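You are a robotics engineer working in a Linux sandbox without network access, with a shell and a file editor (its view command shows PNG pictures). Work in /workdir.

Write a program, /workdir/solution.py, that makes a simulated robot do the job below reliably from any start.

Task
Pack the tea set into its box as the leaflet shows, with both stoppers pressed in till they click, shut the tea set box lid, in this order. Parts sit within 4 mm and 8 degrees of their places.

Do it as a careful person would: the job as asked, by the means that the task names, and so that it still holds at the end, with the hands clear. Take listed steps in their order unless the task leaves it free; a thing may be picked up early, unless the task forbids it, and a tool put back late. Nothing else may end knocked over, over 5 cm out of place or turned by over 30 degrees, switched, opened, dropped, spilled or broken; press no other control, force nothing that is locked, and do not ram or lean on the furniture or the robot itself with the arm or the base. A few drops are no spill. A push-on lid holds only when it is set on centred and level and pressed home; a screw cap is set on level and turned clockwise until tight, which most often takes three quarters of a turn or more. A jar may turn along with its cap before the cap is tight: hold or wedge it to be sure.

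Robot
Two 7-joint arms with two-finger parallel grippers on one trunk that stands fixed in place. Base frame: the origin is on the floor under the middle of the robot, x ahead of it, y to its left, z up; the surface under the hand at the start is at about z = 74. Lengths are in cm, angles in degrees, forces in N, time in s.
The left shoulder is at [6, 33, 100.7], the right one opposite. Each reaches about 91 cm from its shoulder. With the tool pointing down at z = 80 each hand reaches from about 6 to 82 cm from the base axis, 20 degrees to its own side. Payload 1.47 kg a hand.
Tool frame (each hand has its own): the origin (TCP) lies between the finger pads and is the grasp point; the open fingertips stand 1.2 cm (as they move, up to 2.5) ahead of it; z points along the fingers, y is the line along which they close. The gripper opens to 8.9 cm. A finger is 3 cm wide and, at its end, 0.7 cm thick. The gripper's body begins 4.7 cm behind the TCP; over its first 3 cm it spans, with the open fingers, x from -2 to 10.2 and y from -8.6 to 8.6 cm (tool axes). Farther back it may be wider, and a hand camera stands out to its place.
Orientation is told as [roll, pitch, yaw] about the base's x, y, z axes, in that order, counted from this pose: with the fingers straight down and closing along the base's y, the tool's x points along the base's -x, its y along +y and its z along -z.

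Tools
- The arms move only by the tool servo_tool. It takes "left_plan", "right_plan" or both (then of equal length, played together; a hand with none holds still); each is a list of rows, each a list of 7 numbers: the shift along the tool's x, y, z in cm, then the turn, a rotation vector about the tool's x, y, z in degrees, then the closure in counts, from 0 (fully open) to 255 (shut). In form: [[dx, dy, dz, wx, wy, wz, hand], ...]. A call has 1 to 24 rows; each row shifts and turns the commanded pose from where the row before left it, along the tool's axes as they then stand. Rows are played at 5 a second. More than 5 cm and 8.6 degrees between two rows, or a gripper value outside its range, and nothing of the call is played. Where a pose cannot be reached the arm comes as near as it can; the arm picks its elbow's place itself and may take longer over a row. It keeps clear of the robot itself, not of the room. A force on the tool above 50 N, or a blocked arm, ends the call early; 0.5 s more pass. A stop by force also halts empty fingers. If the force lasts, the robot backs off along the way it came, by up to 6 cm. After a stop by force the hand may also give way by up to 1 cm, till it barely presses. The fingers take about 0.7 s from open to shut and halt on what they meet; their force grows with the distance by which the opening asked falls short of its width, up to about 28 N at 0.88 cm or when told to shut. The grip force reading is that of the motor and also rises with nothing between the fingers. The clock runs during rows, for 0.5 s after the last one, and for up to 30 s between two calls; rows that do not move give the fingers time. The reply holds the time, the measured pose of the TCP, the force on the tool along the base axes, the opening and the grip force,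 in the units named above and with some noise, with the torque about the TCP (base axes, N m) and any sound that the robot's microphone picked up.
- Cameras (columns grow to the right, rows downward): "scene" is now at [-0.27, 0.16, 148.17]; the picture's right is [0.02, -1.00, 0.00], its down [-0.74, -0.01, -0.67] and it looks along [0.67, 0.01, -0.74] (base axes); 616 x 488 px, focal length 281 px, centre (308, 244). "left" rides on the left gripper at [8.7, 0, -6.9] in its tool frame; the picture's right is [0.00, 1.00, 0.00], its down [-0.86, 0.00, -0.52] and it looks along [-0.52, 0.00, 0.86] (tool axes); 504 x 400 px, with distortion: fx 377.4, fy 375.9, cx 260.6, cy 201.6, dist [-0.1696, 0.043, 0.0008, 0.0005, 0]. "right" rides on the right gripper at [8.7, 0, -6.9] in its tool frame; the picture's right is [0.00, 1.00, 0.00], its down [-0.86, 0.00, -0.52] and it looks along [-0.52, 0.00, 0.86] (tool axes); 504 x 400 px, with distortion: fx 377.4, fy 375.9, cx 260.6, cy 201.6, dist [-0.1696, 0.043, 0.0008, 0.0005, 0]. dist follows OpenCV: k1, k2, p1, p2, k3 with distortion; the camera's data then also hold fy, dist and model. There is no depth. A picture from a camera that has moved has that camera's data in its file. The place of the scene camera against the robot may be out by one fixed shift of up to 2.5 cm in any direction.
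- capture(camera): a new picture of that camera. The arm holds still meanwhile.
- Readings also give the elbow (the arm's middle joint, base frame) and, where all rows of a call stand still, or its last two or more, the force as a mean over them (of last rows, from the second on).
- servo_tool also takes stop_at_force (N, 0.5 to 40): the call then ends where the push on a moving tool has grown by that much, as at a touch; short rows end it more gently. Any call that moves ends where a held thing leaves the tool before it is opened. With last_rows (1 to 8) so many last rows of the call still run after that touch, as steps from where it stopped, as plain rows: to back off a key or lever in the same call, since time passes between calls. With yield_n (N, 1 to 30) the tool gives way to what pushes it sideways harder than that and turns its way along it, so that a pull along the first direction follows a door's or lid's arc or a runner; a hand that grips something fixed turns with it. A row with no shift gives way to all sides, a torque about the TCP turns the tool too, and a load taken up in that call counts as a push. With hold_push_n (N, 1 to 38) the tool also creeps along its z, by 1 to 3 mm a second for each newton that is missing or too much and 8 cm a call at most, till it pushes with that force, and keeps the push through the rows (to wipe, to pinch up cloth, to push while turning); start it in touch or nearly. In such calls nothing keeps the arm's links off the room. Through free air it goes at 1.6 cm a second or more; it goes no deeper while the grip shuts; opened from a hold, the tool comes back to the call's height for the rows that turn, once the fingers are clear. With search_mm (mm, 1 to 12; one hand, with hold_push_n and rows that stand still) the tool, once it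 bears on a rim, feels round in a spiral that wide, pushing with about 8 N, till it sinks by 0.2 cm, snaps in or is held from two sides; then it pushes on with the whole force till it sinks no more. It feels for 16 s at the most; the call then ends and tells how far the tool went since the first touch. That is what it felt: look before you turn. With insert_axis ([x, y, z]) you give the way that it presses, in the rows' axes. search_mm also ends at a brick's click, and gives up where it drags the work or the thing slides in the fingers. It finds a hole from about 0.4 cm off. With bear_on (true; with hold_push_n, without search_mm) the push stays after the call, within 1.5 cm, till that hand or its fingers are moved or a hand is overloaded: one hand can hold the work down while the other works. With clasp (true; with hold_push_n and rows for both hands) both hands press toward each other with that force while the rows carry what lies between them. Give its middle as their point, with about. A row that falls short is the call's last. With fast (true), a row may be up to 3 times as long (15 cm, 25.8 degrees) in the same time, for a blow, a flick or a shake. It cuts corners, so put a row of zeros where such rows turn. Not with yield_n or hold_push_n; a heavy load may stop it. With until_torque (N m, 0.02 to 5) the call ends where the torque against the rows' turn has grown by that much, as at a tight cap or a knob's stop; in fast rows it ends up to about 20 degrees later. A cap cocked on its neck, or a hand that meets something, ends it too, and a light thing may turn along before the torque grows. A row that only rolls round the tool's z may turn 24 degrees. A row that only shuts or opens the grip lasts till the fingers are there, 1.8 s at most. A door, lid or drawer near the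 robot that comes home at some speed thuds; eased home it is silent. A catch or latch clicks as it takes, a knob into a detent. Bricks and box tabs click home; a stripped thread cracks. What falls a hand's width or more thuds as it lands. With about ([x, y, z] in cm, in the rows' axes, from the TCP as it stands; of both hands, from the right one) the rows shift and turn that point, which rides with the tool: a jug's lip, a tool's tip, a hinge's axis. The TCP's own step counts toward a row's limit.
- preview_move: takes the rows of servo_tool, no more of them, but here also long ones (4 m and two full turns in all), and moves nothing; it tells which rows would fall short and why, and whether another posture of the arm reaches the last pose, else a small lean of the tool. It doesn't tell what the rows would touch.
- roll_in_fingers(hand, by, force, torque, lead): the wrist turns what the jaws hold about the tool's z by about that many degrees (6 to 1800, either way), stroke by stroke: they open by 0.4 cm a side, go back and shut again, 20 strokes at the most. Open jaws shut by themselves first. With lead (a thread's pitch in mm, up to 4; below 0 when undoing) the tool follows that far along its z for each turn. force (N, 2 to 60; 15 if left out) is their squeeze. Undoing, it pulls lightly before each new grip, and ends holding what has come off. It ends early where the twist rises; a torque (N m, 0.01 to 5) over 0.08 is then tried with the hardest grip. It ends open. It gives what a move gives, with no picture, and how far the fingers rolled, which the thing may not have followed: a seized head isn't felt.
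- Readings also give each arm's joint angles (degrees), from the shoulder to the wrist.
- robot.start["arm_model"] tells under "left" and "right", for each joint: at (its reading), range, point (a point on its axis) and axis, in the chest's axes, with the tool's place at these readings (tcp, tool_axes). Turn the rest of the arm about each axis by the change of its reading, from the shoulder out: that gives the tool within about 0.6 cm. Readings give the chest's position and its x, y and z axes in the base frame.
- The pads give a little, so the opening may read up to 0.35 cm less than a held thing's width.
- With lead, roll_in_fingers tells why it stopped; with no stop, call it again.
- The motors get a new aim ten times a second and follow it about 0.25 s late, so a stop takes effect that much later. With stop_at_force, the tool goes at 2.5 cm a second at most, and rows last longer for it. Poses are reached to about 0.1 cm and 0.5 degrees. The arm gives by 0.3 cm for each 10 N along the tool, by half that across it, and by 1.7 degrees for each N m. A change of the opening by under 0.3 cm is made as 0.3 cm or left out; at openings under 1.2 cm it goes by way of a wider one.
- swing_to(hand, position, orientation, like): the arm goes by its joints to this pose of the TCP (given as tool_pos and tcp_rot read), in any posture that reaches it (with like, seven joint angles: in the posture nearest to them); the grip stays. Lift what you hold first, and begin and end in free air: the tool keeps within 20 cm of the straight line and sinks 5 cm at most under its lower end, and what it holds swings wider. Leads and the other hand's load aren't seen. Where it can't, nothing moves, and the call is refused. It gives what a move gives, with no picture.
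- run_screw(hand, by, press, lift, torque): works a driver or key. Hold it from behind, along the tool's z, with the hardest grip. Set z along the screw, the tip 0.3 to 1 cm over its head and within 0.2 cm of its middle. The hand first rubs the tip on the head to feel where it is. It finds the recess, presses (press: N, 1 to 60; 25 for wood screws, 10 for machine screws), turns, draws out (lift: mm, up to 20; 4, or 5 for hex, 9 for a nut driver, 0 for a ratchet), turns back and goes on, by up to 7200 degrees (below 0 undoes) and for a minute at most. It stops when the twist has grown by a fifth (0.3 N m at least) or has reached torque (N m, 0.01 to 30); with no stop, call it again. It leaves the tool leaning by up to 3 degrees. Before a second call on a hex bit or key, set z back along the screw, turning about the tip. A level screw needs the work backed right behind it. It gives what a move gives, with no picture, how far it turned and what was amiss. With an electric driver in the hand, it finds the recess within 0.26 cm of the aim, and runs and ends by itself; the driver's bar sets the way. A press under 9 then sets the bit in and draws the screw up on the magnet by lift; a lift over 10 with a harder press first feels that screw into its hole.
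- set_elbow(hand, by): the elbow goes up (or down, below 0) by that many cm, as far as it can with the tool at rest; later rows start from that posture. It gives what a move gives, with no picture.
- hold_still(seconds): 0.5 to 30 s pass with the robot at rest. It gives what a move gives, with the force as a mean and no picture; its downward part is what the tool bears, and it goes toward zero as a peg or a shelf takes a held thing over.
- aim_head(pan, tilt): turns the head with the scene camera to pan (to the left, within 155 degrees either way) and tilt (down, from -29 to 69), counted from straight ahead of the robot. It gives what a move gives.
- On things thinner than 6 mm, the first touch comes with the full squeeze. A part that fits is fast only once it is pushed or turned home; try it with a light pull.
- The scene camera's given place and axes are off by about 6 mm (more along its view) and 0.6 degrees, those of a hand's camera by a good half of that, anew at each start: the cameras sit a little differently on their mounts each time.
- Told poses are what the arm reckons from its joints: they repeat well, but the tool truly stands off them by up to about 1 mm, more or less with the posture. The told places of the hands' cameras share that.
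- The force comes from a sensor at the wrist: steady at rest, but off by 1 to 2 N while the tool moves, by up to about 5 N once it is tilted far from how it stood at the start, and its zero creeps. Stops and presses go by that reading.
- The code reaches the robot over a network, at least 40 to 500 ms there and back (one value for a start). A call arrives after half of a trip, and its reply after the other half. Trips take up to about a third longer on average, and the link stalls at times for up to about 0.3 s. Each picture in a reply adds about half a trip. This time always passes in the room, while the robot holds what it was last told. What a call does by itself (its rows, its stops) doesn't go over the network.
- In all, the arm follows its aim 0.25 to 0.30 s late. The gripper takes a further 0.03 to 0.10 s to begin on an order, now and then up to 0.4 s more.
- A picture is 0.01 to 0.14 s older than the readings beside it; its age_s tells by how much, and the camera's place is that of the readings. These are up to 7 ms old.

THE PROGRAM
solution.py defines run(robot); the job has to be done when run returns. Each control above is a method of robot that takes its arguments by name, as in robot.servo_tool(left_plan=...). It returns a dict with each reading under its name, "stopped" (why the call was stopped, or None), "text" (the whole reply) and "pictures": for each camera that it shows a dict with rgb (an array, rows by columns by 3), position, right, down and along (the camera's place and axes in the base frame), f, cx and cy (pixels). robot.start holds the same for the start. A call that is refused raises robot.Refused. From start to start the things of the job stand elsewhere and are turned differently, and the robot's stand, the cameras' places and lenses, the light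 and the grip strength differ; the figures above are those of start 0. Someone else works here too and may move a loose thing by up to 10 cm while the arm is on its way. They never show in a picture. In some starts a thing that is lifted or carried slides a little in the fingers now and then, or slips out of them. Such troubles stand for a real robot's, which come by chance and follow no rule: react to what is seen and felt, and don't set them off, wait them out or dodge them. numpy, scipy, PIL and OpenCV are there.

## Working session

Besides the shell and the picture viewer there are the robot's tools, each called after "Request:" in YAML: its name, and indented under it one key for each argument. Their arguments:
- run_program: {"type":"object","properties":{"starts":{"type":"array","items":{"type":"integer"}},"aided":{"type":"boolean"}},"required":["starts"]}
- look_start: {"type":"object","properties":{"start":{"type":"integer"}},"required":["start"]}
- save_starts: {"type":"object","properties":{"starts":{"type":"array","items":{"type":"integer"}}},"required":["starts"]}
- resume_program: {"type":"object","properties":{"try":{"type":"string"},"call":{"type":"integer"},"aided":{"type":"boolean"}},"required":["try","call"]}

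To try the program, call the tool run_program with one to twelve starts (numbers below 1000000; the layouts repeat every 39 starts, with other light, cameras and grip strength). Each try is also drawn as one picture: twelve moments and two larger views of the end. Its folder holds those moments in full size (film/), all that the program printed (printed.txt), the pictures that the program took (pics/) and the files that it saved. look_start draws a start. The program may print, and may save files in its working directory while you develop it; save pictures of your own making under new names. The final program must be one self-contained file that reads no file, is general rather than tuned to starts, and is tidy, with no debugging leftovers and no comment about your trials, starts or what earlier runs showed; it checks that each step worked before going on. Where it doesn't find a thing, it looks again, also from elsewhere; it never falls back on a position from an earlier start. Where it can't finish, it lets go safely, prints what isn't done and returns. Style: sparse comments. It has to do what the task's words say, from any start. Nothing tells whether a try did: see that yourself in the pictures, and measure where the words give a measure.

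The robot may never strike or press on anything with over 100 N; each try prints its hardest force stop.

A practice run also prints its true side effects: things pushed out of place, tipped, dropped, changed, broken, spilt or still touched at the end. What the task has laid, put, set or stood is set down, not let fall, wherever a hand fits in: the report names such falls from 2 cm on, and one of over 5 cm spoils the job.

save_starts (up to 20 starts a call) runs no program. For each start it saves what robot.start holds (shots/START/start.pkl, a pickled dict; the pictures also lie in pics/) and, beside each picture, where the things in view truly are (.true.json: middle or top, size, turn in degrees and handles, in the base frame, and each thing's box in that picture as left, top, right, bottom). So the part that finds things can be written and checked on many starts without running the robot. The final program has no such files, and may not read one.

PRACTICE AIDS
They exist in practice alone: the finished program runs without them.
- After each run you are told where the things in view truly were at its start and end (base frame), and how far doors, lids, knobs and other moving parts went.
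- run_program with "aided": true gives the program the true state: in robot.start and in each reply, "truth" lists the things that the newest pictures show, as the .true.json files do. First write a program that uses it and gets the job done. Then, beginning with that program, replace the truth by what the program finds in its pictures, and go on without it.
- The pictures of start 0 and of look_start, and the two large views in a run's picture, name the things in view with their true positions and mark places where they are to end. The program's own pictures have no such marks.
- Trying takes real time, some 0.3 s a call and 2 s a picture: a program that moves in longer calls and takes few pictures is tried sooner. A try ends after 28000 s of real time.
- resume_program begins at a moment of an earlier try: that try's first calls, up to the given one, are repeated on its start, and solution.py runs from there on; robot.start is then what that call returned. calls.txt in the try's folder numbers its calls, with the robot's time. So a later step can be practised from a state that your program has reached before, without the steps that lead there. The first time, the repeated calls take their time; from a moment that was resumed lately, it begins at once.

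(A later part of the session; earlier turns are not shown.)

```bash
cd /workdir/dev; python3 sumrun.py 067 2>&1 | cut -c1-260; ./py fin.py 067 2>&1 | cut -c1-200; n=$(grep -n "sits_well ('scoop'" ../runs/067_start240/trace.txt | head -1 | cut -d: -f1); sed -n "$((n-62)),$((n))p" ../runs/067_start240/trace.txt | sed -E 's/ J \[[^]]*\]//; s/ +/ /g; s/array//g; s/np.float64//g' | cut -c1-230
```

```text
234(0) 457 calls: 
235(1) 411 calls: 282 rim tea pet
236(2) 396 calls: 209 sit pot lid True [0.09, 0.05, -0.08] y-5 t0 | 214! lid rest is not where it was seen
237(3) 429 calls: 289 rim tea pet
238(4) 483 calls: 103 LEFT TOOL | 103! Setback: lifting the pitcher was stopped: stopped in row 5 (right h | 103 LEFT TOOL | 120 LEFT TOOL | 120! Setback: lifting the pitcher was stopped: stopped in row 5 (right h | 120 LEFT TOOL | 185 LEFT TOOL | 185! Setback
239(5) 421 calls: 
240(6) 507 calls: 117 LEFT TOOL | 117! Setback: lifting the white caddy was stopped: stopped in row 5 (rig | 117 LEFT TOOL | 362 sit scoop True [0.51, -0.19, 0.31] y1 t3 | 378 rim tea pet
243(9) 464 calls: 
244(10) 638 calls: 136 LEFT TOOL | 136! Setback: lifting the white caddy was stopped: stopped in row 5 (rig | 136 LEFT TOOL | 528 sit cup True [0.26, -0.17, -0.15] y0 t0
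245(11) 445 calls: 105 rim black caddy | 142 sit pitcher False [0.06, 0.1, -0.02] y-7 t0 | 142! pitcher does not sit well
246(12) 524 calls: 108 rim white caddy | 228! pitcher is not where it was seen
247(13) 480 calls: 112 rim black caddy | 117 rim black caddy | 130! pitcher is not where it was seen | 372 sit cup True [0.22, -0.31, -0.01] y0 t0
067_start234 78 unseen [] worst 0.24 
067_start235 76 unseen [] worst 0.16 
067_start236 73 unseen ['white stopper'] worst 0.22 pot lid@72 [0.11 0.06 0.06] y-5 t0
067_start237 78 unseen [] worst 0.26 
067_start238 95 unseen ['white stopper'] worst 0.15 
067_start239 74 unseen [] worst 0.22 
067_start240 93 unseen [] worst 0.67 scoop@92 [0.51 0.01 0.43] y1 t3
067_start243 83 unseen ['white stopper'] worst 0.21 
067_start244 112 unseen [] worst 0.24 
067_start245 81 unseen [] worst 0.19 
067_start246 95 unseen [] worst 0.19 
067_start247 89 unseen [] worst 0.21 
337 550 r pack>put>press_home>line 2 [ 54.37 -13.13 80.14] [ 0.1 -0.2 165.2] F [-0.1 0. -0.2] o 3.08 23.5 M [ 0.01 0. -0.03] 
338 551 r put>release>let_go>grip 1 [ 54.35 -13.14 80.05] [ 0.1 -0.2 165.2] F [-0.1 -0.1 -0.1] o 4.32 0.1 M [ 0.01 -0.01 -0.03] 
339 552 r put>release>let_go>line 5 [ 54.32 -13.13 84.05] [ 0. -0.2 165.2] F [ 0.1 -0.3 -0.3] o 4.32 0.0 M [ 0.05 0.02 -0.03] 
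340 PIC 64 right pack>sits_well>look>look
 settle box agree 0.98 d [-0. 0.01 -0. ] rot [ 0. 0. -0.05]
 measure lid rest agree 1.00 d [ 0.02 0.01 -0.05] rot [-0.31 -0.24 0. ]
 ## sits_well ('lid rest', True, ([ 0.02, 0.01, -0.05, -0.31, -0.24, 0. ]), ('true', [0.01, 0.2, -0.04], 'yaw', 0, 'tilt', 0, 'box', [-0.25, 0.2]))
341 554 r reach_for>travel>go>grip 1 [ 54.32 -13.13 84.04] [ 0. -0.3 165.2] F [-0.3 -0.1 -0.4] o 4.32 0.1 M [ 0.02 -0.04 -0.03] 
342 555 r travel>go>swing_along>swing 0 [ 60.3 -26.98 90.28] [ -0.3 -2.5 125.2] F [-0.4 -0.2 -0.7] o 4.32 0.0 M [ 0.03 -0.05 -0.02] 
343 557 r travel>go>swing_along>swing 0 [ 71.21 -28.73 81.45] [ 0.3 -11.9 81. ] F [-0.2 0.1 -0.6] o 4.32 0.0 M [ 0. -0.05 -0.03] 
344 PIC 65 right pack>reach_for>look>look
 judge [('scoop', 0.97, 1.0, [-0.1, -0.11])]
 ## reach_for ('scoop', ([ 71.11, -28.42, 74. ]), 80, 'right', ([ 71.05, -28.81, 77.38, -99.77, -12. ]), ([ 54.04, -2.08, 80.23, -90.5 , -12. ]), (0.0), ('true', [0.33, -0.03, -0.05], 'yaw', 1, 'tilt', 0, 'box', [-0.25, 0.2]))
345 558 r pack>take>align>line 3 [ 71.02 -28.84 80.4 ] [ -0.2 -11.9 80.5] F [-0.1 -0.1 0. ] o 4.32 0.0 M [ 0.02 -0.01 -0.03] 
346 561 r fill>pack>take>line 8 [ 71.02 -28.74 77.4 ] [ -0.2 -11.9 80.5] F [-0.1 -0.5 -0.2] o 4.32 0.2 M [ 0.09 0. -0.03] 
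347 562 r fill>pack>take>grip 1 [ 71.03 -28.75 77.39] [ -0.1 -11.9 80.2] F [-0.3 -0.2 -0.4] o 3.01 24.2 M [ 0.06 -0.04 -0.04] 
348 564 r fill>pack>take>line 5 [ 71.05 -28.84 81.41] [ -0.1 -11.9 80.2] F [-0.2 -0.2 -0.5] o 3.01 24.0 M [ 0.03 -0.03 -0.03] 
349 566 r carry>go>swing_along>swing 0 [ 61.18 -32.72 83.4 ] [ 0. -11.9 56.6] F [-0.1 0.2 -0.5] o 3.01 23.9 M [-0.02 -0.02 -0.04] 
350 567 r carry>go>swing_along>swing 0 [ 48.56 -21.61 84.92] [ 0. -11.8 83.7] F [-0.4 -0.3 -0.3] o 3.01 23.9 M [ 0.05 -0.05 -0.04] 
351 570 r carry>go>swing_along>swing 0 [54.11 -2.24 84.28] [ 0. -12.1 89.4] F [ 0. -0.2 -0.6] o 3.01 23.9 M [ 0.05 0.01 -0.02] 
352 PIC 66 right put>sight_load>look>look
 sight_load scoop agree 0.73 d [-0.59 0.05 -0.27] rot [-0.03 0.66 -0. ]
 <genexpr> scoop agree 0.46 d [-0.04 -0.01 -0.01] rot [-0. -0.63 -0.66]
 <genexpr> scoop agree 0.93 d [-0.09 0.01 -0.01] rot [-0.01 -0.13 -0.45]
 <genexpr> scoop agree 0.80 d [-0.01 0.06 -0.02] rot [ 0.02 -0.14 -0.38]
 <genexpr> scoop agree 0.80 d [-0.01 0.05 0.28] rot [ 0.03 -0.17 -0.35]
 <genexpr> scoop agree 0.50 d [-0.04 -0.02 0.07] rot [-0.02 -0.3 0.33]
 settle box agree 0.99 d [ 0.04 -0.25 -0.04] rot [ 0. 0. -0.05]
353 572 r pack>put>align>line 4 [53.75 -2.76 81.61] [ -0.1 -11.5 90. ] F [ 0. -0.1 -0.5] o 3.01 23.9 M [ 0.02 -0.01 -0.03] 
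354 574 r pack>put>feel_down>line 5 [53.72 -2.69 80.7 ] [ -0.1 -11.5 90. ] F [ 0. 0. -0.6] o 3.01 23.8 M [ 0.01 0.01 -0.03] 
 ## feel_down (None, (0.01))
355 575 r pack>put>press_home>line 3 [53.74 -2.69 80.39] [ 0. -11.5 90. ] F [-0.2 -0.3 0.1] o 3.01 24.1 M [ 0.05 -0.03 -0.04] stopped in row 3 (right hand): the force on the tool changed by as much as was asked; the 
356 576 r put>release>let_go>grip 1 [53.74 -2.7 80.38] [ 0. -11.5 90. ] F [ 0.2 -0.3 -0.3] o 4.19 0.0 M [ 0.06 0.03 -0.02] 
357 578 r put>release>let_go>line 5 [53.77 -2.75 84.38] [ -0.1 -11.5 90. ] F [ 0.2 -0.4 -0.4] o 4.19 0.1 M [ 0.07 0.03 -0.02] 
358 PIC 67 right pack>sits_well>look>look
 settle box agree 0.98 d [-0.01 0.05 0. ] rot [0. 0. 0.01]
 measure scoop agree 0.93 d [-0.05 0.06 -0.17] rot [-0.3 -0.25 -0.15]
 measure scoop agree 0.74 d [ 0.18 -0.05 0.18] rot [-0.07 -0.9 0.37]
 measure scoop agree 0.70 d [ 0.08 -0.03 0.14] rot [ 0.2 -0.21 0.55]
 measure scoop agree 0.64 d [ 0. -0.02 0.05] rot [ 0.06 0.88 -0.24]
 measure scoop agree 0.65 d [-0.04 0.03 -0.12] rot [ 0.06 -0.19 -0.01]
 measure scoop agree 0.95 d [-0.02 0.05 -0.2 ] rot [-0.35 -0.59 -0.13]
 measure scoop agree 0.90 d [-0.04 0.05 -0.19] rot [-0.41 -0.33 -1. ]
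 measure scoop agree 0.90 d [-0.03 -0.04 -0.19] rot [-0.2 -0.28 0.83]
 measure scoop agree 0.90 d [-0.03 -0.04 -0.19] rot [-0.2 -0.3 -0.18]
 measure scoop agree 0.95 d [ 0.02 -0.03 -0.21] rot [ 0.2 -1.19 -1.14]
359 581 r travel>go>swing_along>swing 0 [53.72 -1.29 85.83] [ -0.2 -5.6 179.1] F [-0.1 -0.3 -0.4] o 4.19 0.1 M [ 0.04 -0.01 -0.03] 
360 584 r travel>go>swing_along>swing 0 [53.97 -0.56 87.51] [ 0.1 0. -92.2] F [-0.3 0.1 -0.3] o 4.19 0.1 M [ 0. -0.04 -0.03] 
361 585 r close_up>travel>go>grip 1 [53.96 -0.53 87.52] [ 0.1 0. -92.2] F [ 0. 0. -0.1] o 8.87 0.0 M [ 0. 0. -0.03] 
362 PIC 68 right sits_well>close_up>look>look
 settle box agree 0.97 d [0. 0. 0.] rot [0. 0. 0.]
 settle box agree 0.97 d [-0.19 0.08 0.03] rot [0. 0. 0.04]
 measure scoop agree 0.97 d [-0.1 0.06 -0.29] rot [-0.35 -1.28 -0.1 ]
 measure scoop agree 0.84 d [ 0.24 -0.05 0.32] rot [-0.25 -2.61 0.81]
 measure scoop agree 0.89 d [ 0.28 -0.07 0.41] rot [-0.6 -2.42 0.01]
 measure scoop agree 0.67 d [ 0. -0.03 0.17] rot [-0.28 1.74 -0.44]
 measure scoop agree 0.68 d [-0.03 0.03 -0.31] rot [ 0.08 -0.17 0.05]
 measure scoop agree 0.94 d [-0.05 0.06 -0.31] rot [-0.23 -1.75 -0.07]
 measure scoop agree 0.88 d [-0.02 0.06 -0.3 ] rot [-0.08 -1.31 -1.01]
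 measure scoop agree 0.94 d [ 0.03 -0.04 -0.3 ] rot [-0.23 -1.95 0.87]
 measure scoop agree 0.93 d [-0. -0.04 -0.31] rot [-0.27 -1.63 -0.09]
 measure scoop agree 0.93 d [-0.02 -0.04 -0.31] rot [-0.21 -1.48 -1.1 ]
 ## sits_well ('scoop', True, ([-0.1 , 0.06, -0.29, -0.35, -1.28, -0.1 ]), ('true', [0.51, -0.19, 0.31], 'yaw', 1, 'tilt', 3, 'box', [-0.13, 0.04]))
```

```bash
cd /workdir/dev; cat pics.py; ./py v1.py 067_start240 1.5 65 66 67 68
```

```text
from load import *
import pickle,glob
def pics(run):
    P=pickle.load(open(glob.glob(f"/workdir/runs/{run}"+("" if "start" in run else "*")+f"/pics.pkl")[0],'rb'))
    for p in P: p['pic']['rgb']=cv2.imdecode(p['pic']['rgb'],1)
    return P
def mkview(p,eye=None):
    v=View(p['pic'],p['balance'] if p['balance'] is not None else (0,0))
    if p['side']!='scene':
        v.mount(p['eye'] if eye is None else eye); b=finger_balls(p['opening']); v.cover_balls(apply(p['tool'],b[:,:3]),b[:,3]+0.4)
    return v
class Canvas:
    def __init__(s,p,k=2): s.k=k; s.im=cv2.resize(p['pic']['rgb'][...,::-1],None,fx=k,fy=k,interpolation=cv2.INTER_CUBIC)
    def dots(s,px,c,r=1):
        for x in np.reshape(px,(-1,2)):
            if np.isfinite(x).all() and abs(x).max()<3000: cv2.circle(s.im,tuple((((x+0.5)*s.k-0.5)*16).round().astype(int).tolist()),int(r*16),c,-1,cv2.LINE_AA,4)
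    def out(s,t=''):
        im=np.ascontiguousarray(s.im[::-1,::-1]); cv2.putText(im,str(t),(5,20),0,0.6,(0,0,255),2); return im
def sheet(ims,cols,f='/workdir/dev/v.png'):
    ims=list(ims)
    while len(ims)%cols: ims.append(np.zeros_like(ims[0]))
    cv2.imwrite(f,np.vstack([np.hstack(ims[i:i+cols]) for i in range(0,len(ims),cols)]))
```

View /workdir/dev/v.png

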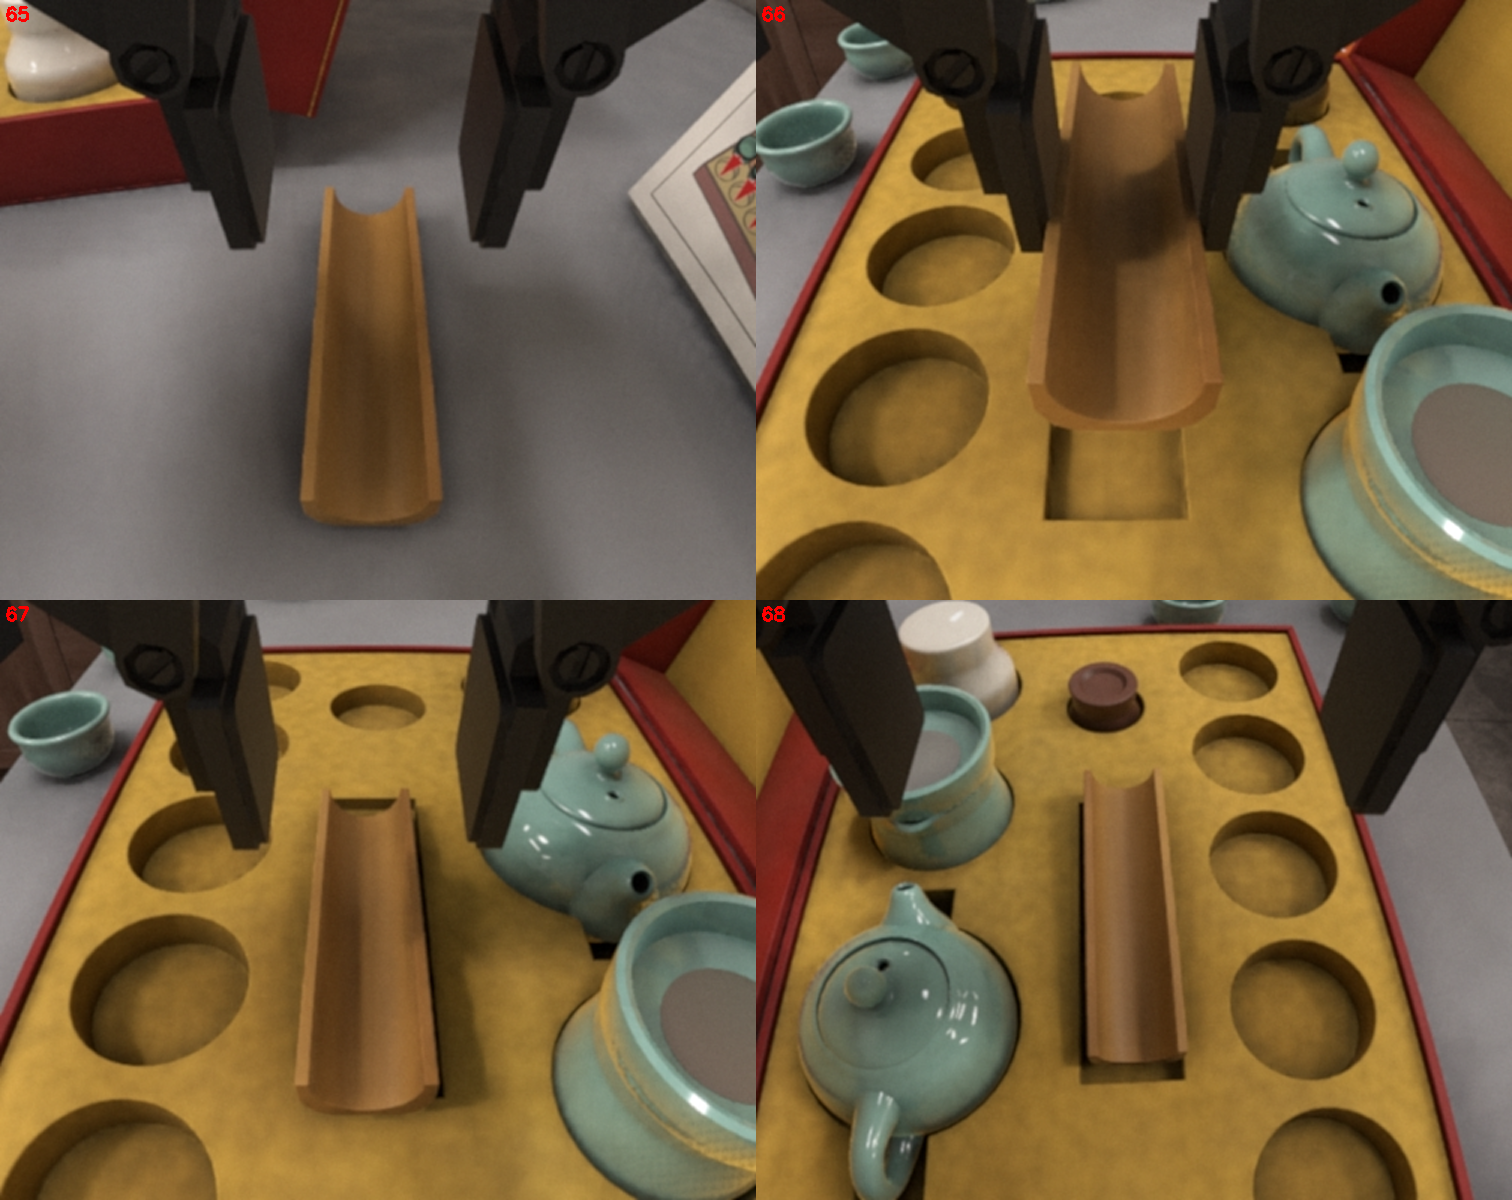

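```bash
cd /workdir; sed -n 1,262p src/c_vision.py
```

```text
# ---------------------------------------------------------------- seeing

class View:
    """One picture with its camera. tone holds two tints and the log of the brightness."""

    def __init__(self, picture, balance=(0, 0)):
        self.told = frame(picture['position'])
        self.told[:3, :3] = Rotation.from_matrix(
            np.transpose([picture['right'], picture['down'], picture['along']])).as_matrix()
        self.pose = self.told
        self.focal = np.array([picture['f'], picture.get('fy', picture['f'])])
        self.centre = np.array([picture['cx'], picture['cy']]) - 0.5
        self.dist = np.array(picture.get('dist', np.zeros(5)), float)
        rgb = cv2.GaussianBlur(picture['rgb'].astype(np.float32), (0, 0), 0.8) + 10
        red, green, blue = np.log(rgb).transpose(2, 0, 1)
        self.tone = np.dstack([green - red - balance[0], green - blue - balance[1],
                               np.log(rgb.mean(2))]).astype(np.float32)
        self.size = np.array(red.shape[::-1])
        self.covered = np.zeros(red.shape, np.float32)
        self.solids = []

    def mount(self, eye):
        self.pose = self.told @ frame(eye[:3], eye[3:6])

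    def but(self, **changes):
        other = copy.copy(self)
        other.__dict__.update(changes)
        return other

    @property
    def position(self):
        return self.pose[:3, 3]

    def depth(self, points):
        return (points - self.position) @ self.pose[:3, 2]

    def scale(self, points):
        return self.focal[0] / np.maximum(self.depth(points), 1)

    def project(self, points):
        local = (points - self.position) @ self.pose[:3, :3]
        xy = local[..., :2] / np.maximum(local[..., 2:], 0.5)
        r2 = np.minimum((xy**2).sum(-1, keepdims=True), 2)
        k1, k2, p1, p2, k3 = self.dist
        skew = 2 * xy.prod(-1, keepdims=True) * [p1, p2] + (r2 + 2 * xy**2) * [p2, p1]
        return (xy * (1 + r2 * (k1 + r2 * (k2 + r2 * k3))) + skew) * self.focal + self.centre

    def point_at(self, pixels, z):
        xy = (np.reshape(pixels, (-1, 1, 2)) - self.centre) / self.focal
        xy = cv2.undistortPoints(xy, np.eye(3), self.dist)[:, 0]
        rays = np.c_[xy, np.ones(len(xy))] @ self.pose[:3, :3].T
        return self.position + rays * (z - self.position[2]) / np.minimum(rays[:, 2:], -0.05)

    def sample(self, pixels, image=None, outside=np.nan):
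        image = self.tone if image is None else image
        flat = np.ascontiguousarray(pixels, np.float32).reshape(-1, 2)
        rows = np.resize(flat, (len(flat) // 256 + 1, 256, 2)).astype(np.float32)
        values = cv2.remap(image, rows, None, cv2.INTER_LINEAR, borderValue=(outside,) * 4)
        return values.reshape((-1,) + image.shape[2:])[:len(flat)].reshape(pixels.shape[:-1] + image.shape[2:])

    def cover_balls(self, centres, radii):
        near = self.depth(centres) > radii + 0.5
        for pixel, r in zip(self.project(centres[near]), radii[near] * self.scale(centres[near])):
            cv2.circle(self.covered, tuple(pixel.astype(int).tolist()), int(r), 1, -1)

    def paint(self, points, image, value=1, grow=0):
        if self.depth(points).min() > 1:
            hull = cv2.convexHull(self.project(points).round().astype(np.int32))
            cv2.fillConvexPoly(image, hull, value)
            if grow:
                cv2.polylines(image, [hull], True, value, 2 * grow)

    def shows(self, points):
        return (self.sample(self.project(points), self.covered, 1) < 0.5) & in_sight(self.position, points, self.solids)


def in_sight(eye, points, solids):
    clear = np.ones(points.shape[:-1], bool)
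    for planes in solids:
        start = points @ planes[:, :3].T - planes[:, 3]
        end = eye @ planes[:, :3].T - planes[:, 3]
        share = start / (start - end + 1e-9)
        enter = np.where(start > 0, np.where(end > 0, 2, share), 0).max(-1)
        leave = np.where(end > 0, share, 1).min(-1)
        clear &= enter >= leave
    return clear


def step_size(difference):
    return norm(difference * [2.5, 2.0, 1.0])


def silhouette(view, kind, pose, n=56):
    """Edge samples of the part's outline as this view sees it, in the part's frame."""
    cloud = kind.cloud if lean_of(pose) < 12 else kind.body
    pixels = view.project(apply(pose, cloud))
    hull = cv2.convexHull(pixels.astype(np.float32), clockwise=True, returnPoints=False)[:, 0]
    hull = np.r_[hull, hull[0]]
    run = np.r_[0, np.cumsum(norm(np.diff(pixels[hull], axis=0)))]
    at = (np.arange(n) + 0.5) * run[-1] / n
    i = np.searchsorted(run, at) - 1
    a, b = cloud[hull[i]], cloud[hull[i + 1]]
    points = a + (b - a) * ((at - run[i]) / (run[i + 1] - run[i]))[:, None]
    real = norm(points[:, :2]) < np.interp(points[:, 2], kind.z, kind.r) + 0.05 if kind.round else (
        np.hypot(points[:, 1], points[:, 2] - 1.5) > 1.4)
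    return np.stack([points, (b - a) / norm(b - a)[:, None]], 1)[real]


def on_screen(view, edges, pose):
    """Pixels and outward normals of edge samples, for one pose or a stack of them."""
    pixels = view.project(apply(pose, edges[:, 0]))
    along = view.project(apply(pose, edges[:, 0] + 0.01 * edges[:, 1])) - pixels
    return pixels, along[..., ::-1] * [-1, 1] / (norm(along)[..., None] + 1e-9)


def contrast(view, pixels, normals, reach):
    return np.nan_to_num(step_size(view.sample(pixels - reach * normals) - view.sample(pixels + reach * normals)))


def find_edges(view, edges, pose, span, brighter_outside=False):
    """For each sample, where within span cm of it the picture has a step."""
    points = apply(pose, edges[:, 0])
    pixels, normals = on_screen(view, edges, pose)
    reach = max(2.0, span * float(np.median(view.scale(points))))
    offsets = np.arange(-np.ceil(2 * reach) - 3, np.ceil(2 * reach) + 4) / 2
    lines = view.sample(pixels[:, None] + normals[:, None] * offsets[:, None])
    change = lines[:, 4:] - lines[:, :-4]
    strength = np.nan_to_num(change[..., 2] if brighter_outside else step_size(change))
    offsets = offsets[2:-2]
    peak = (strength[:, 1:-1] >= strength[:, 2:]) & (strength[:, 1:-1] > strength[:, :-2])
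    merit = peak * np.minimum(strength[:, 1:-1], 0.3) * np.exp(-0.7 * (offsets[1:-1] / reach)**2)
    best, rows = merit.argmax(1) + 1, np.arange(len(edges))
    before, top, after = (strength[rows, best + k] for k in (-1, 0, 1))
    offset = offsets[best] + 0.25 * (before - after) / np.minimum(before - 2 * top + after, -1e-6)
    shown = view.shows(points)
    found = shown & (merit.max(1) > 0) & (top > 0.04)
    return edges[found, 0], (pixels + normals * offset[:, None])[found], normals[found], shown.sum()


def misfit(view, pose, found):
    points, pixels, normals, _ = found
    return ((view.project(apply(pose, points)) - pixels) * normals).sum(1)


def adjust(residuals, x, spread, softness):
    """Robust least squares; spread tells how far each unknown is expected to be from zero."""
    free = np.flatnonzero(spread)
    for _ in range(3):
        r = residuals(x)
        J = np.transpose([(residuals(x + 0.01 * np.eye(len(x))[i]) - r) / 0.01 for i in free])
        weighted = J.T / (1 + (r / softness)**2) / softness**2 / 4
        prior = np.asarray(spread, float)[free]**-2
        x = x.copy()
        x[free] -= np.linalg.solve(weighted @ J + np.diag(prior), weighted @ r + prior * x[free])
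    return x


def fit(views, edges_at, pose, spread, spans, brighter_outside=False, axes=None):
    """Move a pose onto the pictures' edges. Gives the pose and the share of edges that agree.

    spread holds three shifts and three turns, in the frame of the given axes or that of the pose.
    """
    basis = pose if axes is None else axes
    offset = inverse(basis) @ pose

    def shift(x):
        return basis @ frame(x[:3], x[3:]) @ offset

    def residuals(x):
        return np.concatenate([misfit(view, shift(x), edges) for view, edges in zip(views, found)])

    x = np.zeros(6)
    for span in spans:
        found = [find_edges(view, edges_at(view, shift(x)), shift(x), span, brighter_outside) for view in views]
        if sum(len(edges[0]) for edges in found) < 8:
            return pose, 0.0
        scale = float(views[-1].scale(shift(x)[:3, 3]))
        x = adjust(residuals, x, spread, max(0.5, 0.25 * span * scale))
    agreeing = (np.abs(residuals(x)) < max(0.9, 0.07 * scale)).sum()
    return shift(x), float(agreeing / max(sum(edges[3] for edges in found), 16))


def marks_of(view, kind, pose):
    """Edge samples that show how the part is turned, without those that this view hides."""
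    eye, edges = apply(inverse(pose), view.position), [kind.marks]
    if kind is PITCHER:
        toward = eye - kind.marks[:, 0]
        return kind.marks[(np.cross(kind.marks[:, 1], UP) * toward).sum(1) < 0.12 * norm(toward)]
    if not kind.tubes:
        return kind.marks
    for tube, side in itertools.product(kind.tubes, (1, -1)):
        out = np.cross(np.gradient(tube[:, :3], axis=0), eye - tube[:, :3])
        edges.append(outline(tube[:, :3] + side * tube[:, 3:] * out / norm(out)[:, None], closed=False))
    edges = np.concatenate(edges)
    rays = edges[:, None, 0] + np.linspace(0, 8, 17)[:, None] * (eye - edges[:, None, 0]) / norm(eye)
    return edges[(norm(rays[..., :2]) > np.interp(rays[..., 2], kind.z, kind.r, 0, 0)).all(1)]


def fit_part(views, kind, pose, spread, spans, marks=False, axes=None):
    def edges_at(view, T):
        return np.r_[silhouette(view, kind, T), kind.inner, marks_of(view, kind, T) if marks else NO_EDGES]
    return fit(views, edges_at, pose, spread, spans, axes=axes)


def crispness(view, pixels, normals, reach, full=0.1):
    """From 0 to 1, how much more the picture changes across each edge sample than along it."""
    across, along = (contrast(view, pixels, d, reach) for d in (normals, normals[..., ::-1] * [-1, 1]))
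    return np.clip((across - along) / full, 0, 1)


def turn_of(view, kind, pose):
    """The pose turned so that the part's marks lie on edges, and how much weight that sighting has."""
    turns, reach = np.arange(0, kind.period, 2.0), max(1.2, 0.08 * float(view.scale(pose[:3, 3])))

    def match(turned):
        marks = marks_of(view, kind, turned)
        pixels, normals = on_screen(view, marks, turned)
        shown = view.shows(apply(turned, marks[:, 0]))
        if kind is POT_LID:
            around = np.sort(view.sample(pixels + 1.5 * reach * normals)[:, 2])
            return np.nan_to_num(around[1] - view.sample(pixels.mean(0))[2]) * shown.all()
        return (crispness(view, pixels, normals, reach, 0.2) - 0.15) @ shown / 30

    score = ndimage.gaussian_filter1d([match(pose @ frame(turn=a)) for a in turns], 1, mode='wrap')
    best = score.argmax()
    rival = score[np.abs(wrap(turns - turns[best], kind.period)) > 20].max()
    pose = fit_part([view], kind, pose @ frame(turn=turns[best]), (0.1, 0.1, 0.05, 1, 1, 3), (0.15, 0.1), True)[0]
    weight = float((score[best] - rival) * view.scale(pose[:3, 3]))
    # A lip that points toward the camera stands against the pitcher's own body.
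    blurred = kind is PITCHER and abs(bearing(-apply(inverse(pose), view.position))) < 65
    return pose, min(weight, 2.5) if blurred else weight


def coloured(tone, colour, table):
    """Which samples have this colour, given the brightness of the table around them."""
    measures = bearing(tone) % 360, norm(tone[..., :2]), tone[..., 2] - table
    return np.any([np.all([(low <= value) & (value < high) for value, (low, high) in zip(measures, ranges)], 0)
                   for ranges in COLOURS[colour]], 0)


def likeness(view, kind, pose):
    """How much the picture looks like this kind at this pose, and the share of its outline in view."""
    edges = silhouette(view, kind, pose)
    pixels, normals = on_screen(view, edges, pose)
    shown = view.shows(apply(pose, edges[:, 0]))
    if shown.sum() < 12:
        return 0.0, 0.0
    pixels, normals, scale = pixels[shown], normals[shown], float(view.scale(pose[:3, 3]))

    def crisp(pixels, normals):
        return crispness(view, pixels, normals, max(1.5, 0.08 * scale)).mean()

    def around(*distances):
        return np.nan_to_num(view.sample(pixels[:, None] + normals[:, None] * np.c_[list(distances)] * scale), nan=4.0)

    inside, outside = around(-0.2, -0.4, -0.6), around(max(0.3, 3.5 / scale))
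    table = np.percentile(around(1.0, 1.5)[..., 2], 65)
    heart = view.sample(view.project(apply(pose, circle(*kind.heart[:2], 16))))
    runs_on = coloured(outside, kind.colour, inside[..., 2].mean() + 0.4 if kind.colour == 'black' else table)
    sharp = crisp(pixels, normals)
```

```bash
cd /workdir/dev; cat load.py; cat tscoop.py | head -50; ls ../runs | cut -c1-3 | sort | uniq -c | tail -24 | tr '\n' ' '; sed -n 262,275p ../src/c_vision.py; grep -n "inner" ../src/*.py
```

```text
import glob
SRC=''.join(open(f).read() for f in sorted(glob.glob('/workdir/src/*.py')))
open('/tmp/sol_all.py','w').write(SRC)
import sys;sys.path.insert(0,'/tmp')
from sol_all import *
np.set_printoptions(precision=2,suppress=True,linewidth=170)
from mock import *
def one(n):
    R=Robot(n);p=Packer(R);p.prepare();w=p.world
    w.parts=[Part(k,T.copy(),trust=1) for k,T in R.parts if k in (SCOOP,PET,CUP)];part=next(q for q in w.parts if q.kind is SCOOP);pl=p.planner
    s='%d at %s leaflet %s front %s box %s %d\n'%(n,part.at,w.leaflet[:2,3],w.front,w.box[:2,3],yaw_of(w.box))+str([q.at[:2].round().tolist() for q in w.parts if norm(q.at-part.at)<16])
    if n==25: w.angle=20
    arm=p.arms[1]
    for end,side in itertools.product((1,-1),(1,-1)):
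        poses = np.array([part.pose @ frame((-5 * end, 0, 0), -end * side * a) @ frame((5 * end, 0, 0)) for a in np.linspace(0, 70, 8)])
        body = apply(poses, grid(np.linspace(-4.5, 4.5, 5), [0], [2.5]))
        g=w.gaps(body, np.full(5, 1.0), TRUNK, part);c=[]
        for T in poses:
            with moved(part,T): c.append(pl.taking_cost(part,[arm]))
        first = apply(part.pose, [(4 * end, 4 * side, z) for z in (HOVER + 0.4, 2, 0.4)])
        corners = np.r_[first, apply(poses, [(4 * end, 2.3 * side, 0.4)])[:, 0]];rr=[]
        for swivel, tilt in grid(range(-30, 31, 15), TILTS[2:6]):
            state = np.array([*part.at, bearing(part.at - arm.chain.shoulder) + swivel, tilt])
            states = shifted(np.tile(state, (len(corners), 1)), corners - apply(tool_frame(state), (-1.5, 0, tip_ahead(0))))
            states = shifted(np.tile(state, (len(corners), 1)), corners - apply(tool_frame(state), (-1.5, 0, tip_ahead(0))))
            r=pl.room(arm, states, 0, ignore=part);rr.append(int(np.r_[r>0.1,0].argmin()))
        s+='\n  %d %d end at %s gap %s take %s n_ok %s'%(end,side,poses[-1][:2,3],g.round(1),np.round(c,1),rr)
    return s
if __name__=='__main__':
    with Pool(2) as pool:
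        for r in pool.imap(one,[3,14,25,30]):
            if r: print(r,flush=True)
      3 044       8 045       8 046       8 047      10 048       1 049      10 050      10 051      10 052      10 053       1 054       6 055       1 056       6 057      10 058       1 059       8 060       1 061       1 062       1 063       1 064       6 065       6 066      12 067     sharp = crisp(pixels, normals)
    signs = np.array([sharp, crisp(*on_screen(view, kind.inner, pose)) if kind.rings else sharp,
                      coloured(inside, kind.colour, table).mean(), 1 - runs_on.mean(),
                      (norm(outside[..., :2]) < 0.1).mean(), coloured(heart, kind.heart[2], table).mean()])
    return float(np.prod((0.1 + 0.9 * signs)**[0.75, 0.15, 0.3, 0.6, 0.25, 0.35])), shown.mean()


def patches(view, colours, scale):
    """For each colour: its patches in the picture, and how deep in one each pixel lies."""
    tone = cv2.GaussianBlur(view.tone, (0, 0), 1.2)
    shrink = max(1.0, scale / 2)
    small = cv2.resize(np.clip(40 * tone[..., 2], 0, 255).astype(np.uint8), None, fx=1 / shrink, fy=1 / shrink)
    table = cv2.resize(cv2.medianBlur(small, 29), tuple(view.size.tolist())) / 40
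    for colour in colours:
../src/a_models.py:190:        self.inner = np.concatenate([NO_EDGES] + [outline(circle(r, z)) for r, z in self.rings])
../src/a_models.py:205:    """The outer and the inner edge of the rim, with the lip."""
../src/a_models.py:207:    ring, (outer, inner) = np.c_[-cos(a), -sin(a)], np.exp(-(a[:, None] / [[[17.7]], [[15.5]]])**2)
../src/a_models.py:209:                 outline(np.c_[ring * (2.25 + 0.72 * inner), 5.06 + 0.39 * inner][::-1])]
../src/c_vision.py:203:        return np.r_[silhouette(view, kind, T), kind.inner, marks_of(view, kind, T) if marks else NO_EDGES]
../src/c_vision.py:263:    signs = np.array([sharp, crisp(*on_screen(view, kind.inner, pose)) if kind.rings else sharp,
../src/c_vision.py:331:        return np.r_[silhouette(view, kind, pose), kind.inner[::2] if facing(view, pose) > 0.6 else NO_EDGES]
../src/c_vision.py:380:        pose = search(view, np.r_[silhouette(view, kind, pose, 32), kind.inner[::2]], pose, 1.3, 0.16,
../src/e_world.py:186:        points, inner = [], np.array([HALF_X - 1, HALF_Y - 1, FOAM])
../src/e_world.py:189:                inside = apply(self.box, np.clip(apply(inverse(self.box), point), -inner, inner))
```

```bash
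cd /workdir/dev; cat > u1.py <<'EOF'
from pics import *
import os
S=[]
for d in sorted(glob.glob('/workdir/runs/0[4-6]*')):
    r=os.path.basename(d)
    if r<'045' or not os.path.exists(d+'/pics.pkl'): continue
    P=pickle.load(open(d+'/pics.pkl','rb'))
    for i,p in enumerate(P):
        if p['side']=='scene' or not p['truth']: continue
        if p['load'] and p['load'][0]=='scoop' and 'sight_load' in p['who']:
            prev=next((q for q in P[i-1::-1] if 'reach_for' in q['who']),None)
            after=[]
            for q in P[i+1:i+3]:
                if 'sits_well' in q['who']: after.append(q)
                else: break
            S.append(dict(run=r,i=i,prev=prev,held=p,after=after))
pickle.dump(S,open('/tmp/scoop.pkl','wb'));print(len(S),sum(len(s['after'])==2 for s in S))
print([t for t in S[-1]['held']['truth'] if 'scoop' in t['name']])
EOF
./py u1.py; cat > u2.py <<'EOF'
from pics import *
S=pickle.load(open('/tmp/scoop.pkl','rb'))
s=next(s for s in S if s['run']=='067_start240')
def ends(r):
    a=np.arange(0,181,10); return [np.c_[0*a+x,r*cos(a),1.5-r*sin(a)] for x in (-5.5,5.5)]
ims=[]
for p in [s['prev'],s['held']]:
    p['pic']['rgb']=cv2.imdecode(p['pic']['rgb'],1); v=mkview(p); t=next(t for t in p['truth'] if 'scoop' in t['name'])
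    T=frame(np.array(t['centre'])-[0,0,0.75],t['yaw']); print(t['centre'],t['yaw'])
    c=Canvas(p,2)
    if p['load']:
        T0=p['tool']@p['load'][1]; print('prior',apply(T0,UP*0.75))
    F=fit_part([v],SCOOP,T,(0.3,0.3,0.3,1,2,3),(0.5,0.25,0.12)); print('fit',apply(F[0],UP*0.75),F[1])
    for r in (1.5,1.2):
        for e in ends(r): c.dots(v.project(apply(T,e)),(255,0,0)); c.dots(v.project(apply(F[0],e)),(0,255,0))
        for y in (r,-r): c.dots(v.project(apply(F[0],np.linspace((-5.5,y,1.5),(5.5,y,1.5),20))),(0,255,0))
    ims.append(c.out()[50:750,300:700])
cv2.imwrite('v.png',cv2.resize(np.hstack(ims),None,fx=1.3,fy=1.3))
EOF
./py u2.py
```

```text
142 113
[{'name': 'bamboo scoop', 'centre': [57.2, -3.5, 81.6], 'size': [11.0, 3.0, 1.5], 'yaw': -88.0, 'tilt': 1, 'foot_top_z': [80.8, 82.4]}]
[71.2, -28.1, 74.7] -99.0
fit [ 71.12 -28.41  74.76] 0.98
[54.0, -1.5, 82.1] -90.0
prior [54.11 -1.89 81.64]
fit [54.03 -1.58 82.02] 0.8
```

View /workdir/dev/v.png

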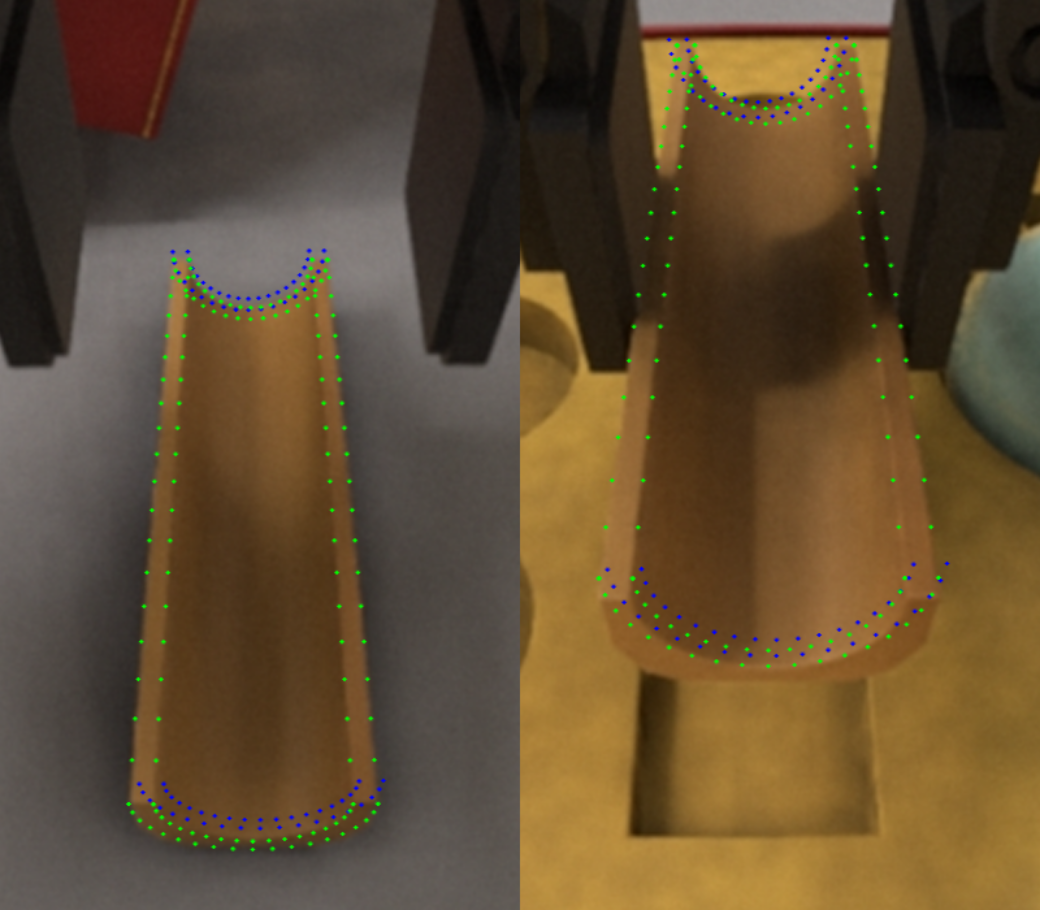

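```bash
cd /workdir/runs; sed -n '1,/calibrate (.*/p' 067_start240/trace.txt >/dev/null; awk '/## calibrate/{n++} {print} n==2{exit}' 067_start240/trace.txt | grep -E "PIC|calibrate|swing|find_pockets" | sed -E 's/ J \[[^]]*\]//; s/ F \[.*//; s/ +/ /g; s/array//g; s/np.float64//g' | cut -c1-200; grep -h "'true'" 067_start240/trace.txt | grep -E "reach_for" | sed -E 's/array//g; s/np.float64//g; s/ +/ /g' | awk -F"'" '{print $2, $4, $0}' | sed -E "s/## reach_for.*'true'//" | cut -c1-120; sed -n '/^def fit_mount/,$p' ../src/c_vision.py
```

```text
1 3 r <genexpr>>attempt>prepare>swing 0 [ 27.98 -48.06 112. ] [ -0.2 10. 169.8]
2 PIC 0 right <genexpr>>attempt>prepare>look
3 6 l <genexpr>>attempt>prepare>swing 0 [ 27.96 48.04 111.95] [ 0.2 10. -169.8]
4 PIC 1 left <genexpr>>attempt>prepare>look
5 PIC 2 scene attempt>prepare>spot_box>look_from_head
6 10 l travel>go>swing_along>swing 0 [ 49. 35.25 112.28] [ -0.2 12.4 -156.6]
7 12 l travel>go>swing_along>swing 0 [ 56.15 0.64 103.06] [ -0.1 14.8 -147. ]
8 PIC 3 left prepare>calibrate>look>look
 calibrate box agree 0.97 d [-0.61 -0.6 -0.21] rot [ 0. 0. -0.54]
9 15 l travel>go>swing_along>swing 0 [55.15 -0.27 98.61] [ -0.2 14.8 165.1]
10 17 l travel>go>swing_along>swing 0 [54.7 0.41 95.04] [ 0. 14.4 121.2]
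11 19 l travel>go>swing_along>swing 0 [54.25 0.29 91.56] [-0.3 15. 76.8]
12 20 l travel>go>swing_along>swing 0 [53.31 0.31 88.45] [ 0.2 15. 32. ]
13 PIC 4 left prepare>calibrate>look>look
 calibrate box agree 0.98 d [-0.57 -0.64 0.04] rot [0. 0. 0.1]
14 22 l travel>go>swing_along>swing 0 [49.29 0.55 96.31] [-0.1 30. 75.2]
15 24 l travel>go>swing_along>swing 0 [45.12 9.9 98.26] [ 0.2 45.2 122.8]
16 PIC 5 left prepare>calibrate>look>look
 calibrate box agree 1.00 d [0.49 0.21 0.05] rot [ 0. 0. -0.]
17 26 l travel>go>swing_along>swing 0 [48.89 1.73 99.78] [ 0.3 30.1 135.4]
18 28 l travel>go>swing_along>swing 0 [55.17 -0.3 98.62] [ 0. 14.7 165.2]
19 31 l travel>go>swing_along>swing 0 [52.92 1.99 93.02] [ -0.1 15. -132.3]
20 33 l travel>go>swing_along>swing 0 [50.13 4.55 88.48] [ 0.2 15.1 -69.4]
21 PIC 6 left prepare>calibrate>look>look
 calibrate box agree 0.97 d [-0.52 0.5 -0.02] rot [ 0. 0. -0.04]
 ## calibrate (([-0.53, 0.44, -0.12, 0.54, 0.29, -0.08]), ([-0.03, 0.01]), ([54.94, -1.03, 74. ]), -89.83)
22 36 l park>go>swing_along>swing 0 [ 47.14 34.69 105.39] [ 0. 12.5 -117.9]
23 38 l park>go>swing_along>swing 0 [ 27.99 48.03 112.05] [ 0.1 9.9 -169.8]
24 42 r travel>go>swing_along>swing 0 [ 55.01 0.69 103.08] [ 0.1 15. -155.3]
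25 PIC 7 right prepare>calibrate>look>look
 calibrate box agree 0.99 d [-0.14 0.33 -0.54] rot [ 0. 0. -0.06]
26 45 r travel>go>swing_along>swing 0 [54.48 1.4 98.99] [ 0.1 14.9 -115.4]
27 46 r travel>go>swing_along>swing 0 [53.99 2.26 95.41] [ 0.3 14.9 -76.1]
28 49 r travel>go>swing_along>swing 0 [51.45 3.65 88.14] [ 0. 14.9 4. ]
29 PIC 8 right prepare>calibrate>look>look
 calibrate box agree 0.96 d [ 0.27 -0.38 0.03] rot [0. 0. 0.]
30 51 r travel>go>swing_along>swing 0 [52.16 5.22 89.99] [ 0. 17.4 -58.6]
31 53 r travel>go>swing_along>swing 0 [51.99 5.06 92.68] [ 0.6 20. -120.2]
32 55 r travel>go>swing_along>swing 0 [51.49 6.89 93.04] [ 0.5 22.6 -148.7]
33 57 r travel>go>swing_along>swing 0 [51.9 8.6 94.32] [ 0.6 25. -177.6]
34 59 r travel>go>swing_along>swing 0 [52.61 6.42 99.47] [ -0.3 30.9 110.8]
35 PIC 9 right prepare>calibrate>look>look
 calibrate box agree 1.00 d [0.2 0.36 0. ] rot [0. 0. 0.07]
36 61 r travel>go>swing_along>swing 0 [53.41 8.38 95.29] [ -0.1 23.1 155.9]
37 63 r travel>go>swing_along>swing 0 [52.44 7.92 92.78] [ 0.3 15.1 -162.7]
38 65 r travel>go>swing_along>swing 0 [52.46 7.97 90.32] [ 0.3 7.3 -121.6]
39 66 r travel>go>swing_along>swing 0 [52.03 8.04 87.92] [ 0.2 0.2 -79.2]
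40 PIC 10 right prepare>calibrate>look>look
 calibrate box agree 0.89 d [-0.46 -0.23 -0.05] rot [ 0. 0. -0.07]
 ## calibrate (([ 0.21, 0.44, -0.44, 0.13, -0.27, 0.56]), ([-0.03, 0.01]), ([55.07, -1.06, 74. ]), -90.47)
white caddy right  , [0.04, 0.02, 0.0], 'yaw', 0, 'tilt', 0, 'box', [-0.07, 0.06]))
white caddy right  , [-0.06, 0.18, 0.0], 'yaw', 0, 'tilt', 0, 'box', [-0.07, 0.06]))
black caddy left  , [0.2, 0.09, 0.0], 'yaw', 0, 'tilt', 0, 'box', [-0.36, 0.1]))
pitcher right  , [-0.05, 0.18, -0.03], 'yaw', 2, 'tilt', 0, 'box', [0.13, 0.04]))
pot left  , [-0.1, 0.06, 0.02], 'yaw', 1, 'tilt', 0, 'box', [-0.11, -0.05]))
pot left  , [-0.03, 0.26, 0.02], 'yaw', -1, 'tilt', 0, 'box', [-0.15, -0.05]))
strainer right  , [0.1, 0.16, -0.02], 'yaw', 0, 'tilt', 0, 'box', [0.08, -0.01]))
pot lid left  , [-0.06, 0.02, 0.03], 'yaw', -1, 'tilt', 0, 'box', [-0.13, 0.15]))
lid rest right  , [-0.01, 0.25, 0.01], 'yaw', 0, 'tilt', 0, 'box', [0.13, 0.01]))
scoop right  , [0.33, -0.03, -0.05], 'yaw', 1, 'tilt', 0, 'box', [-0.25, 0.2]))
tea pet left  , [0.16, -0.02, 0.18], 'yaw', -1, 'tilt', 0, 'box', [-0.13, 0.04]))
cup left  , [0.16, 0.06, 0.03], 'yaw', 0, 'tilt', 0, 'box', [0.12, -0.03]))
cup left  , [0.16, 0.01, 0.03], 'yaw', 0, 'tilt', 0, 'box', [0.1, -0.04]))
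cup left  , [0.18, -0.02, 0.03], 'yaw', 0, 'tilt', 0, 'box', [0.16, -0.01]))
cup right  , [-0.2, 0.06, 0.03], 'yaw', 0, 'tilt', 0, 'box', [0.17, 0.04]))
cup right  , [-0.2, 0.05, 0.03], 'yaw', 0, 'tilt', 0, 'box', [-0.2, 0.1]))
cup right  , [-0.12, 0.01, 0.03], 'yaw', 0, 'tilt', 0, 'box', [-0.24, 0.1]))
def fit_mount(views, boxes):
    """How the camera sits on its hand, and the box's pose, from where several views have the box."""
    found = [find_edges(view, BOX_EDGES, box, 0.15, True) for view, box in zip(views, boxes)]
    start = frame([*boxes[-1][:2, 3], TABLE], yaw_of(boxes[-1]))

    def placed(x):
        for view in views:
            view.mount(x)
        return start @ frame((x[6], x[7], 0), x[8])

    def residuals(x):
        box = placed(x)
        return np.concatenate([misfit(view, box, edges) for view, edges in zip(views, found)])

    x = np.zeros(9)
    for softness in (30, 5, 1, 0.6):
        x = adjust(residuals, x, np.array([0.3, 0.3, 0.6, 0.3, 0.3, 0.3, 2, 2, 2]) * max(1, softness / 2), softness)
    return x[:6], placed(x)
```

```bash
cd /workdir/dev; cat > u3.py <<'EOF'
from pics import *
S=pickle.load(open('/tmp/scoop.pkl','rb'))
rows=[]
for s in S:
    p=s['held']; t=next((t for t in p['truth'] if 'scoop' in t['name']),None)
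    if t is None: continue
    T0=p['tool']@p['load'][1]; tool=p['tool']; h=frame(turn=bearing(tool[:2,1])+90)[:3,:3]
    d=(np.array(t['centre'])-apply(T0,UP*0.75))@h
    tilt=np.degrees(np.arctan2(tool[2,0],-tool[2,2]))
    rows.append((tilt,*d,t.get('tilt',0)))
    if abs(d[2])>0.2 or abs(d[0])>0.25: print(s['run'],round(tilt),d,t.get('tilt'),p['opening'])
rows=np.array(rows)
for tl in (-12,0,12,24,36):
    m=abs(rows[:,0]-tl)<5
    if m.any(): print(tl,m.sum(),rows[m,1:].mean(0),rows[m,1:].std(0))
EOF
./py u3.py
```

```text
045_start42 24 [0.49 0.01 0.01] 0 3.0
045_start42 24 [0.43 0.01 0.07] 1 3.0
046_start4 36 [-0.24 -0.05  0.28] 1 3.01
046_start4 12 [-0.31  0.07  0.29] 3 3.01
046_start6 -12 [ 0.   -0.05  0.23] 1 3.0
048_start135 12 [-0.04 -0.1   0.49] 1 2.96
050_start150 -12 [ 0.21  0.02 -0.27] 0 3.0
050_start150 -9 [ 0.24  0.01 -0.27] 3 3.0
050_start150 -10 [ 0.22 -0.02 -0.25] 1 3.0
050_start151 -12 [-0.18 -0.16  0.38] 1 2.95
050_start155 12 [-0.41  0.01  0.06] 2 2.99
051_start156 -12 [-0.05  0.03  0.24] 1 3.0
053_start178 12 [-0.21 -0.06  0.49] 0 3.0
053_start178 -12 [-0.1   0.06  0.71] 0 3.0
057_start189 12 [0.03 0.02 0.28] 1 3.0
057_start191 12 [-0.1   0.07  0.26] 1 2.96
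060_start204 24 [-0.16 -0.06  0.52] 0 2.99
065_start215 24 [ 0.34 -0.09  0.01] 0 3.01
065_start215 25 [ 0.28 -0.06  0.03] 1 3.01
066_start212 12 [-0.03  0.04  0.3 ] 1 2.99
067_start238 -12 [-0.38  0.01  0.5 ] 1 2.95
067_start240 -12 [-0.39 -0.12  0.46] 1 3.01
-12 66 [-0.04 -0.01  0.03  0.39] [0.12 0.06 0.15 0.72]
12 53 [-0.01  0.01  0.03  0.32] [0.11 0.06 0.13 0.61]
24 21 [0.08 0.   0.02 0.29] [0.17 0.06 0.13 0.7 ]
36 1 [-0.24 -0.05  0.28  1.  ] [0. 0. 0. 0.]
```

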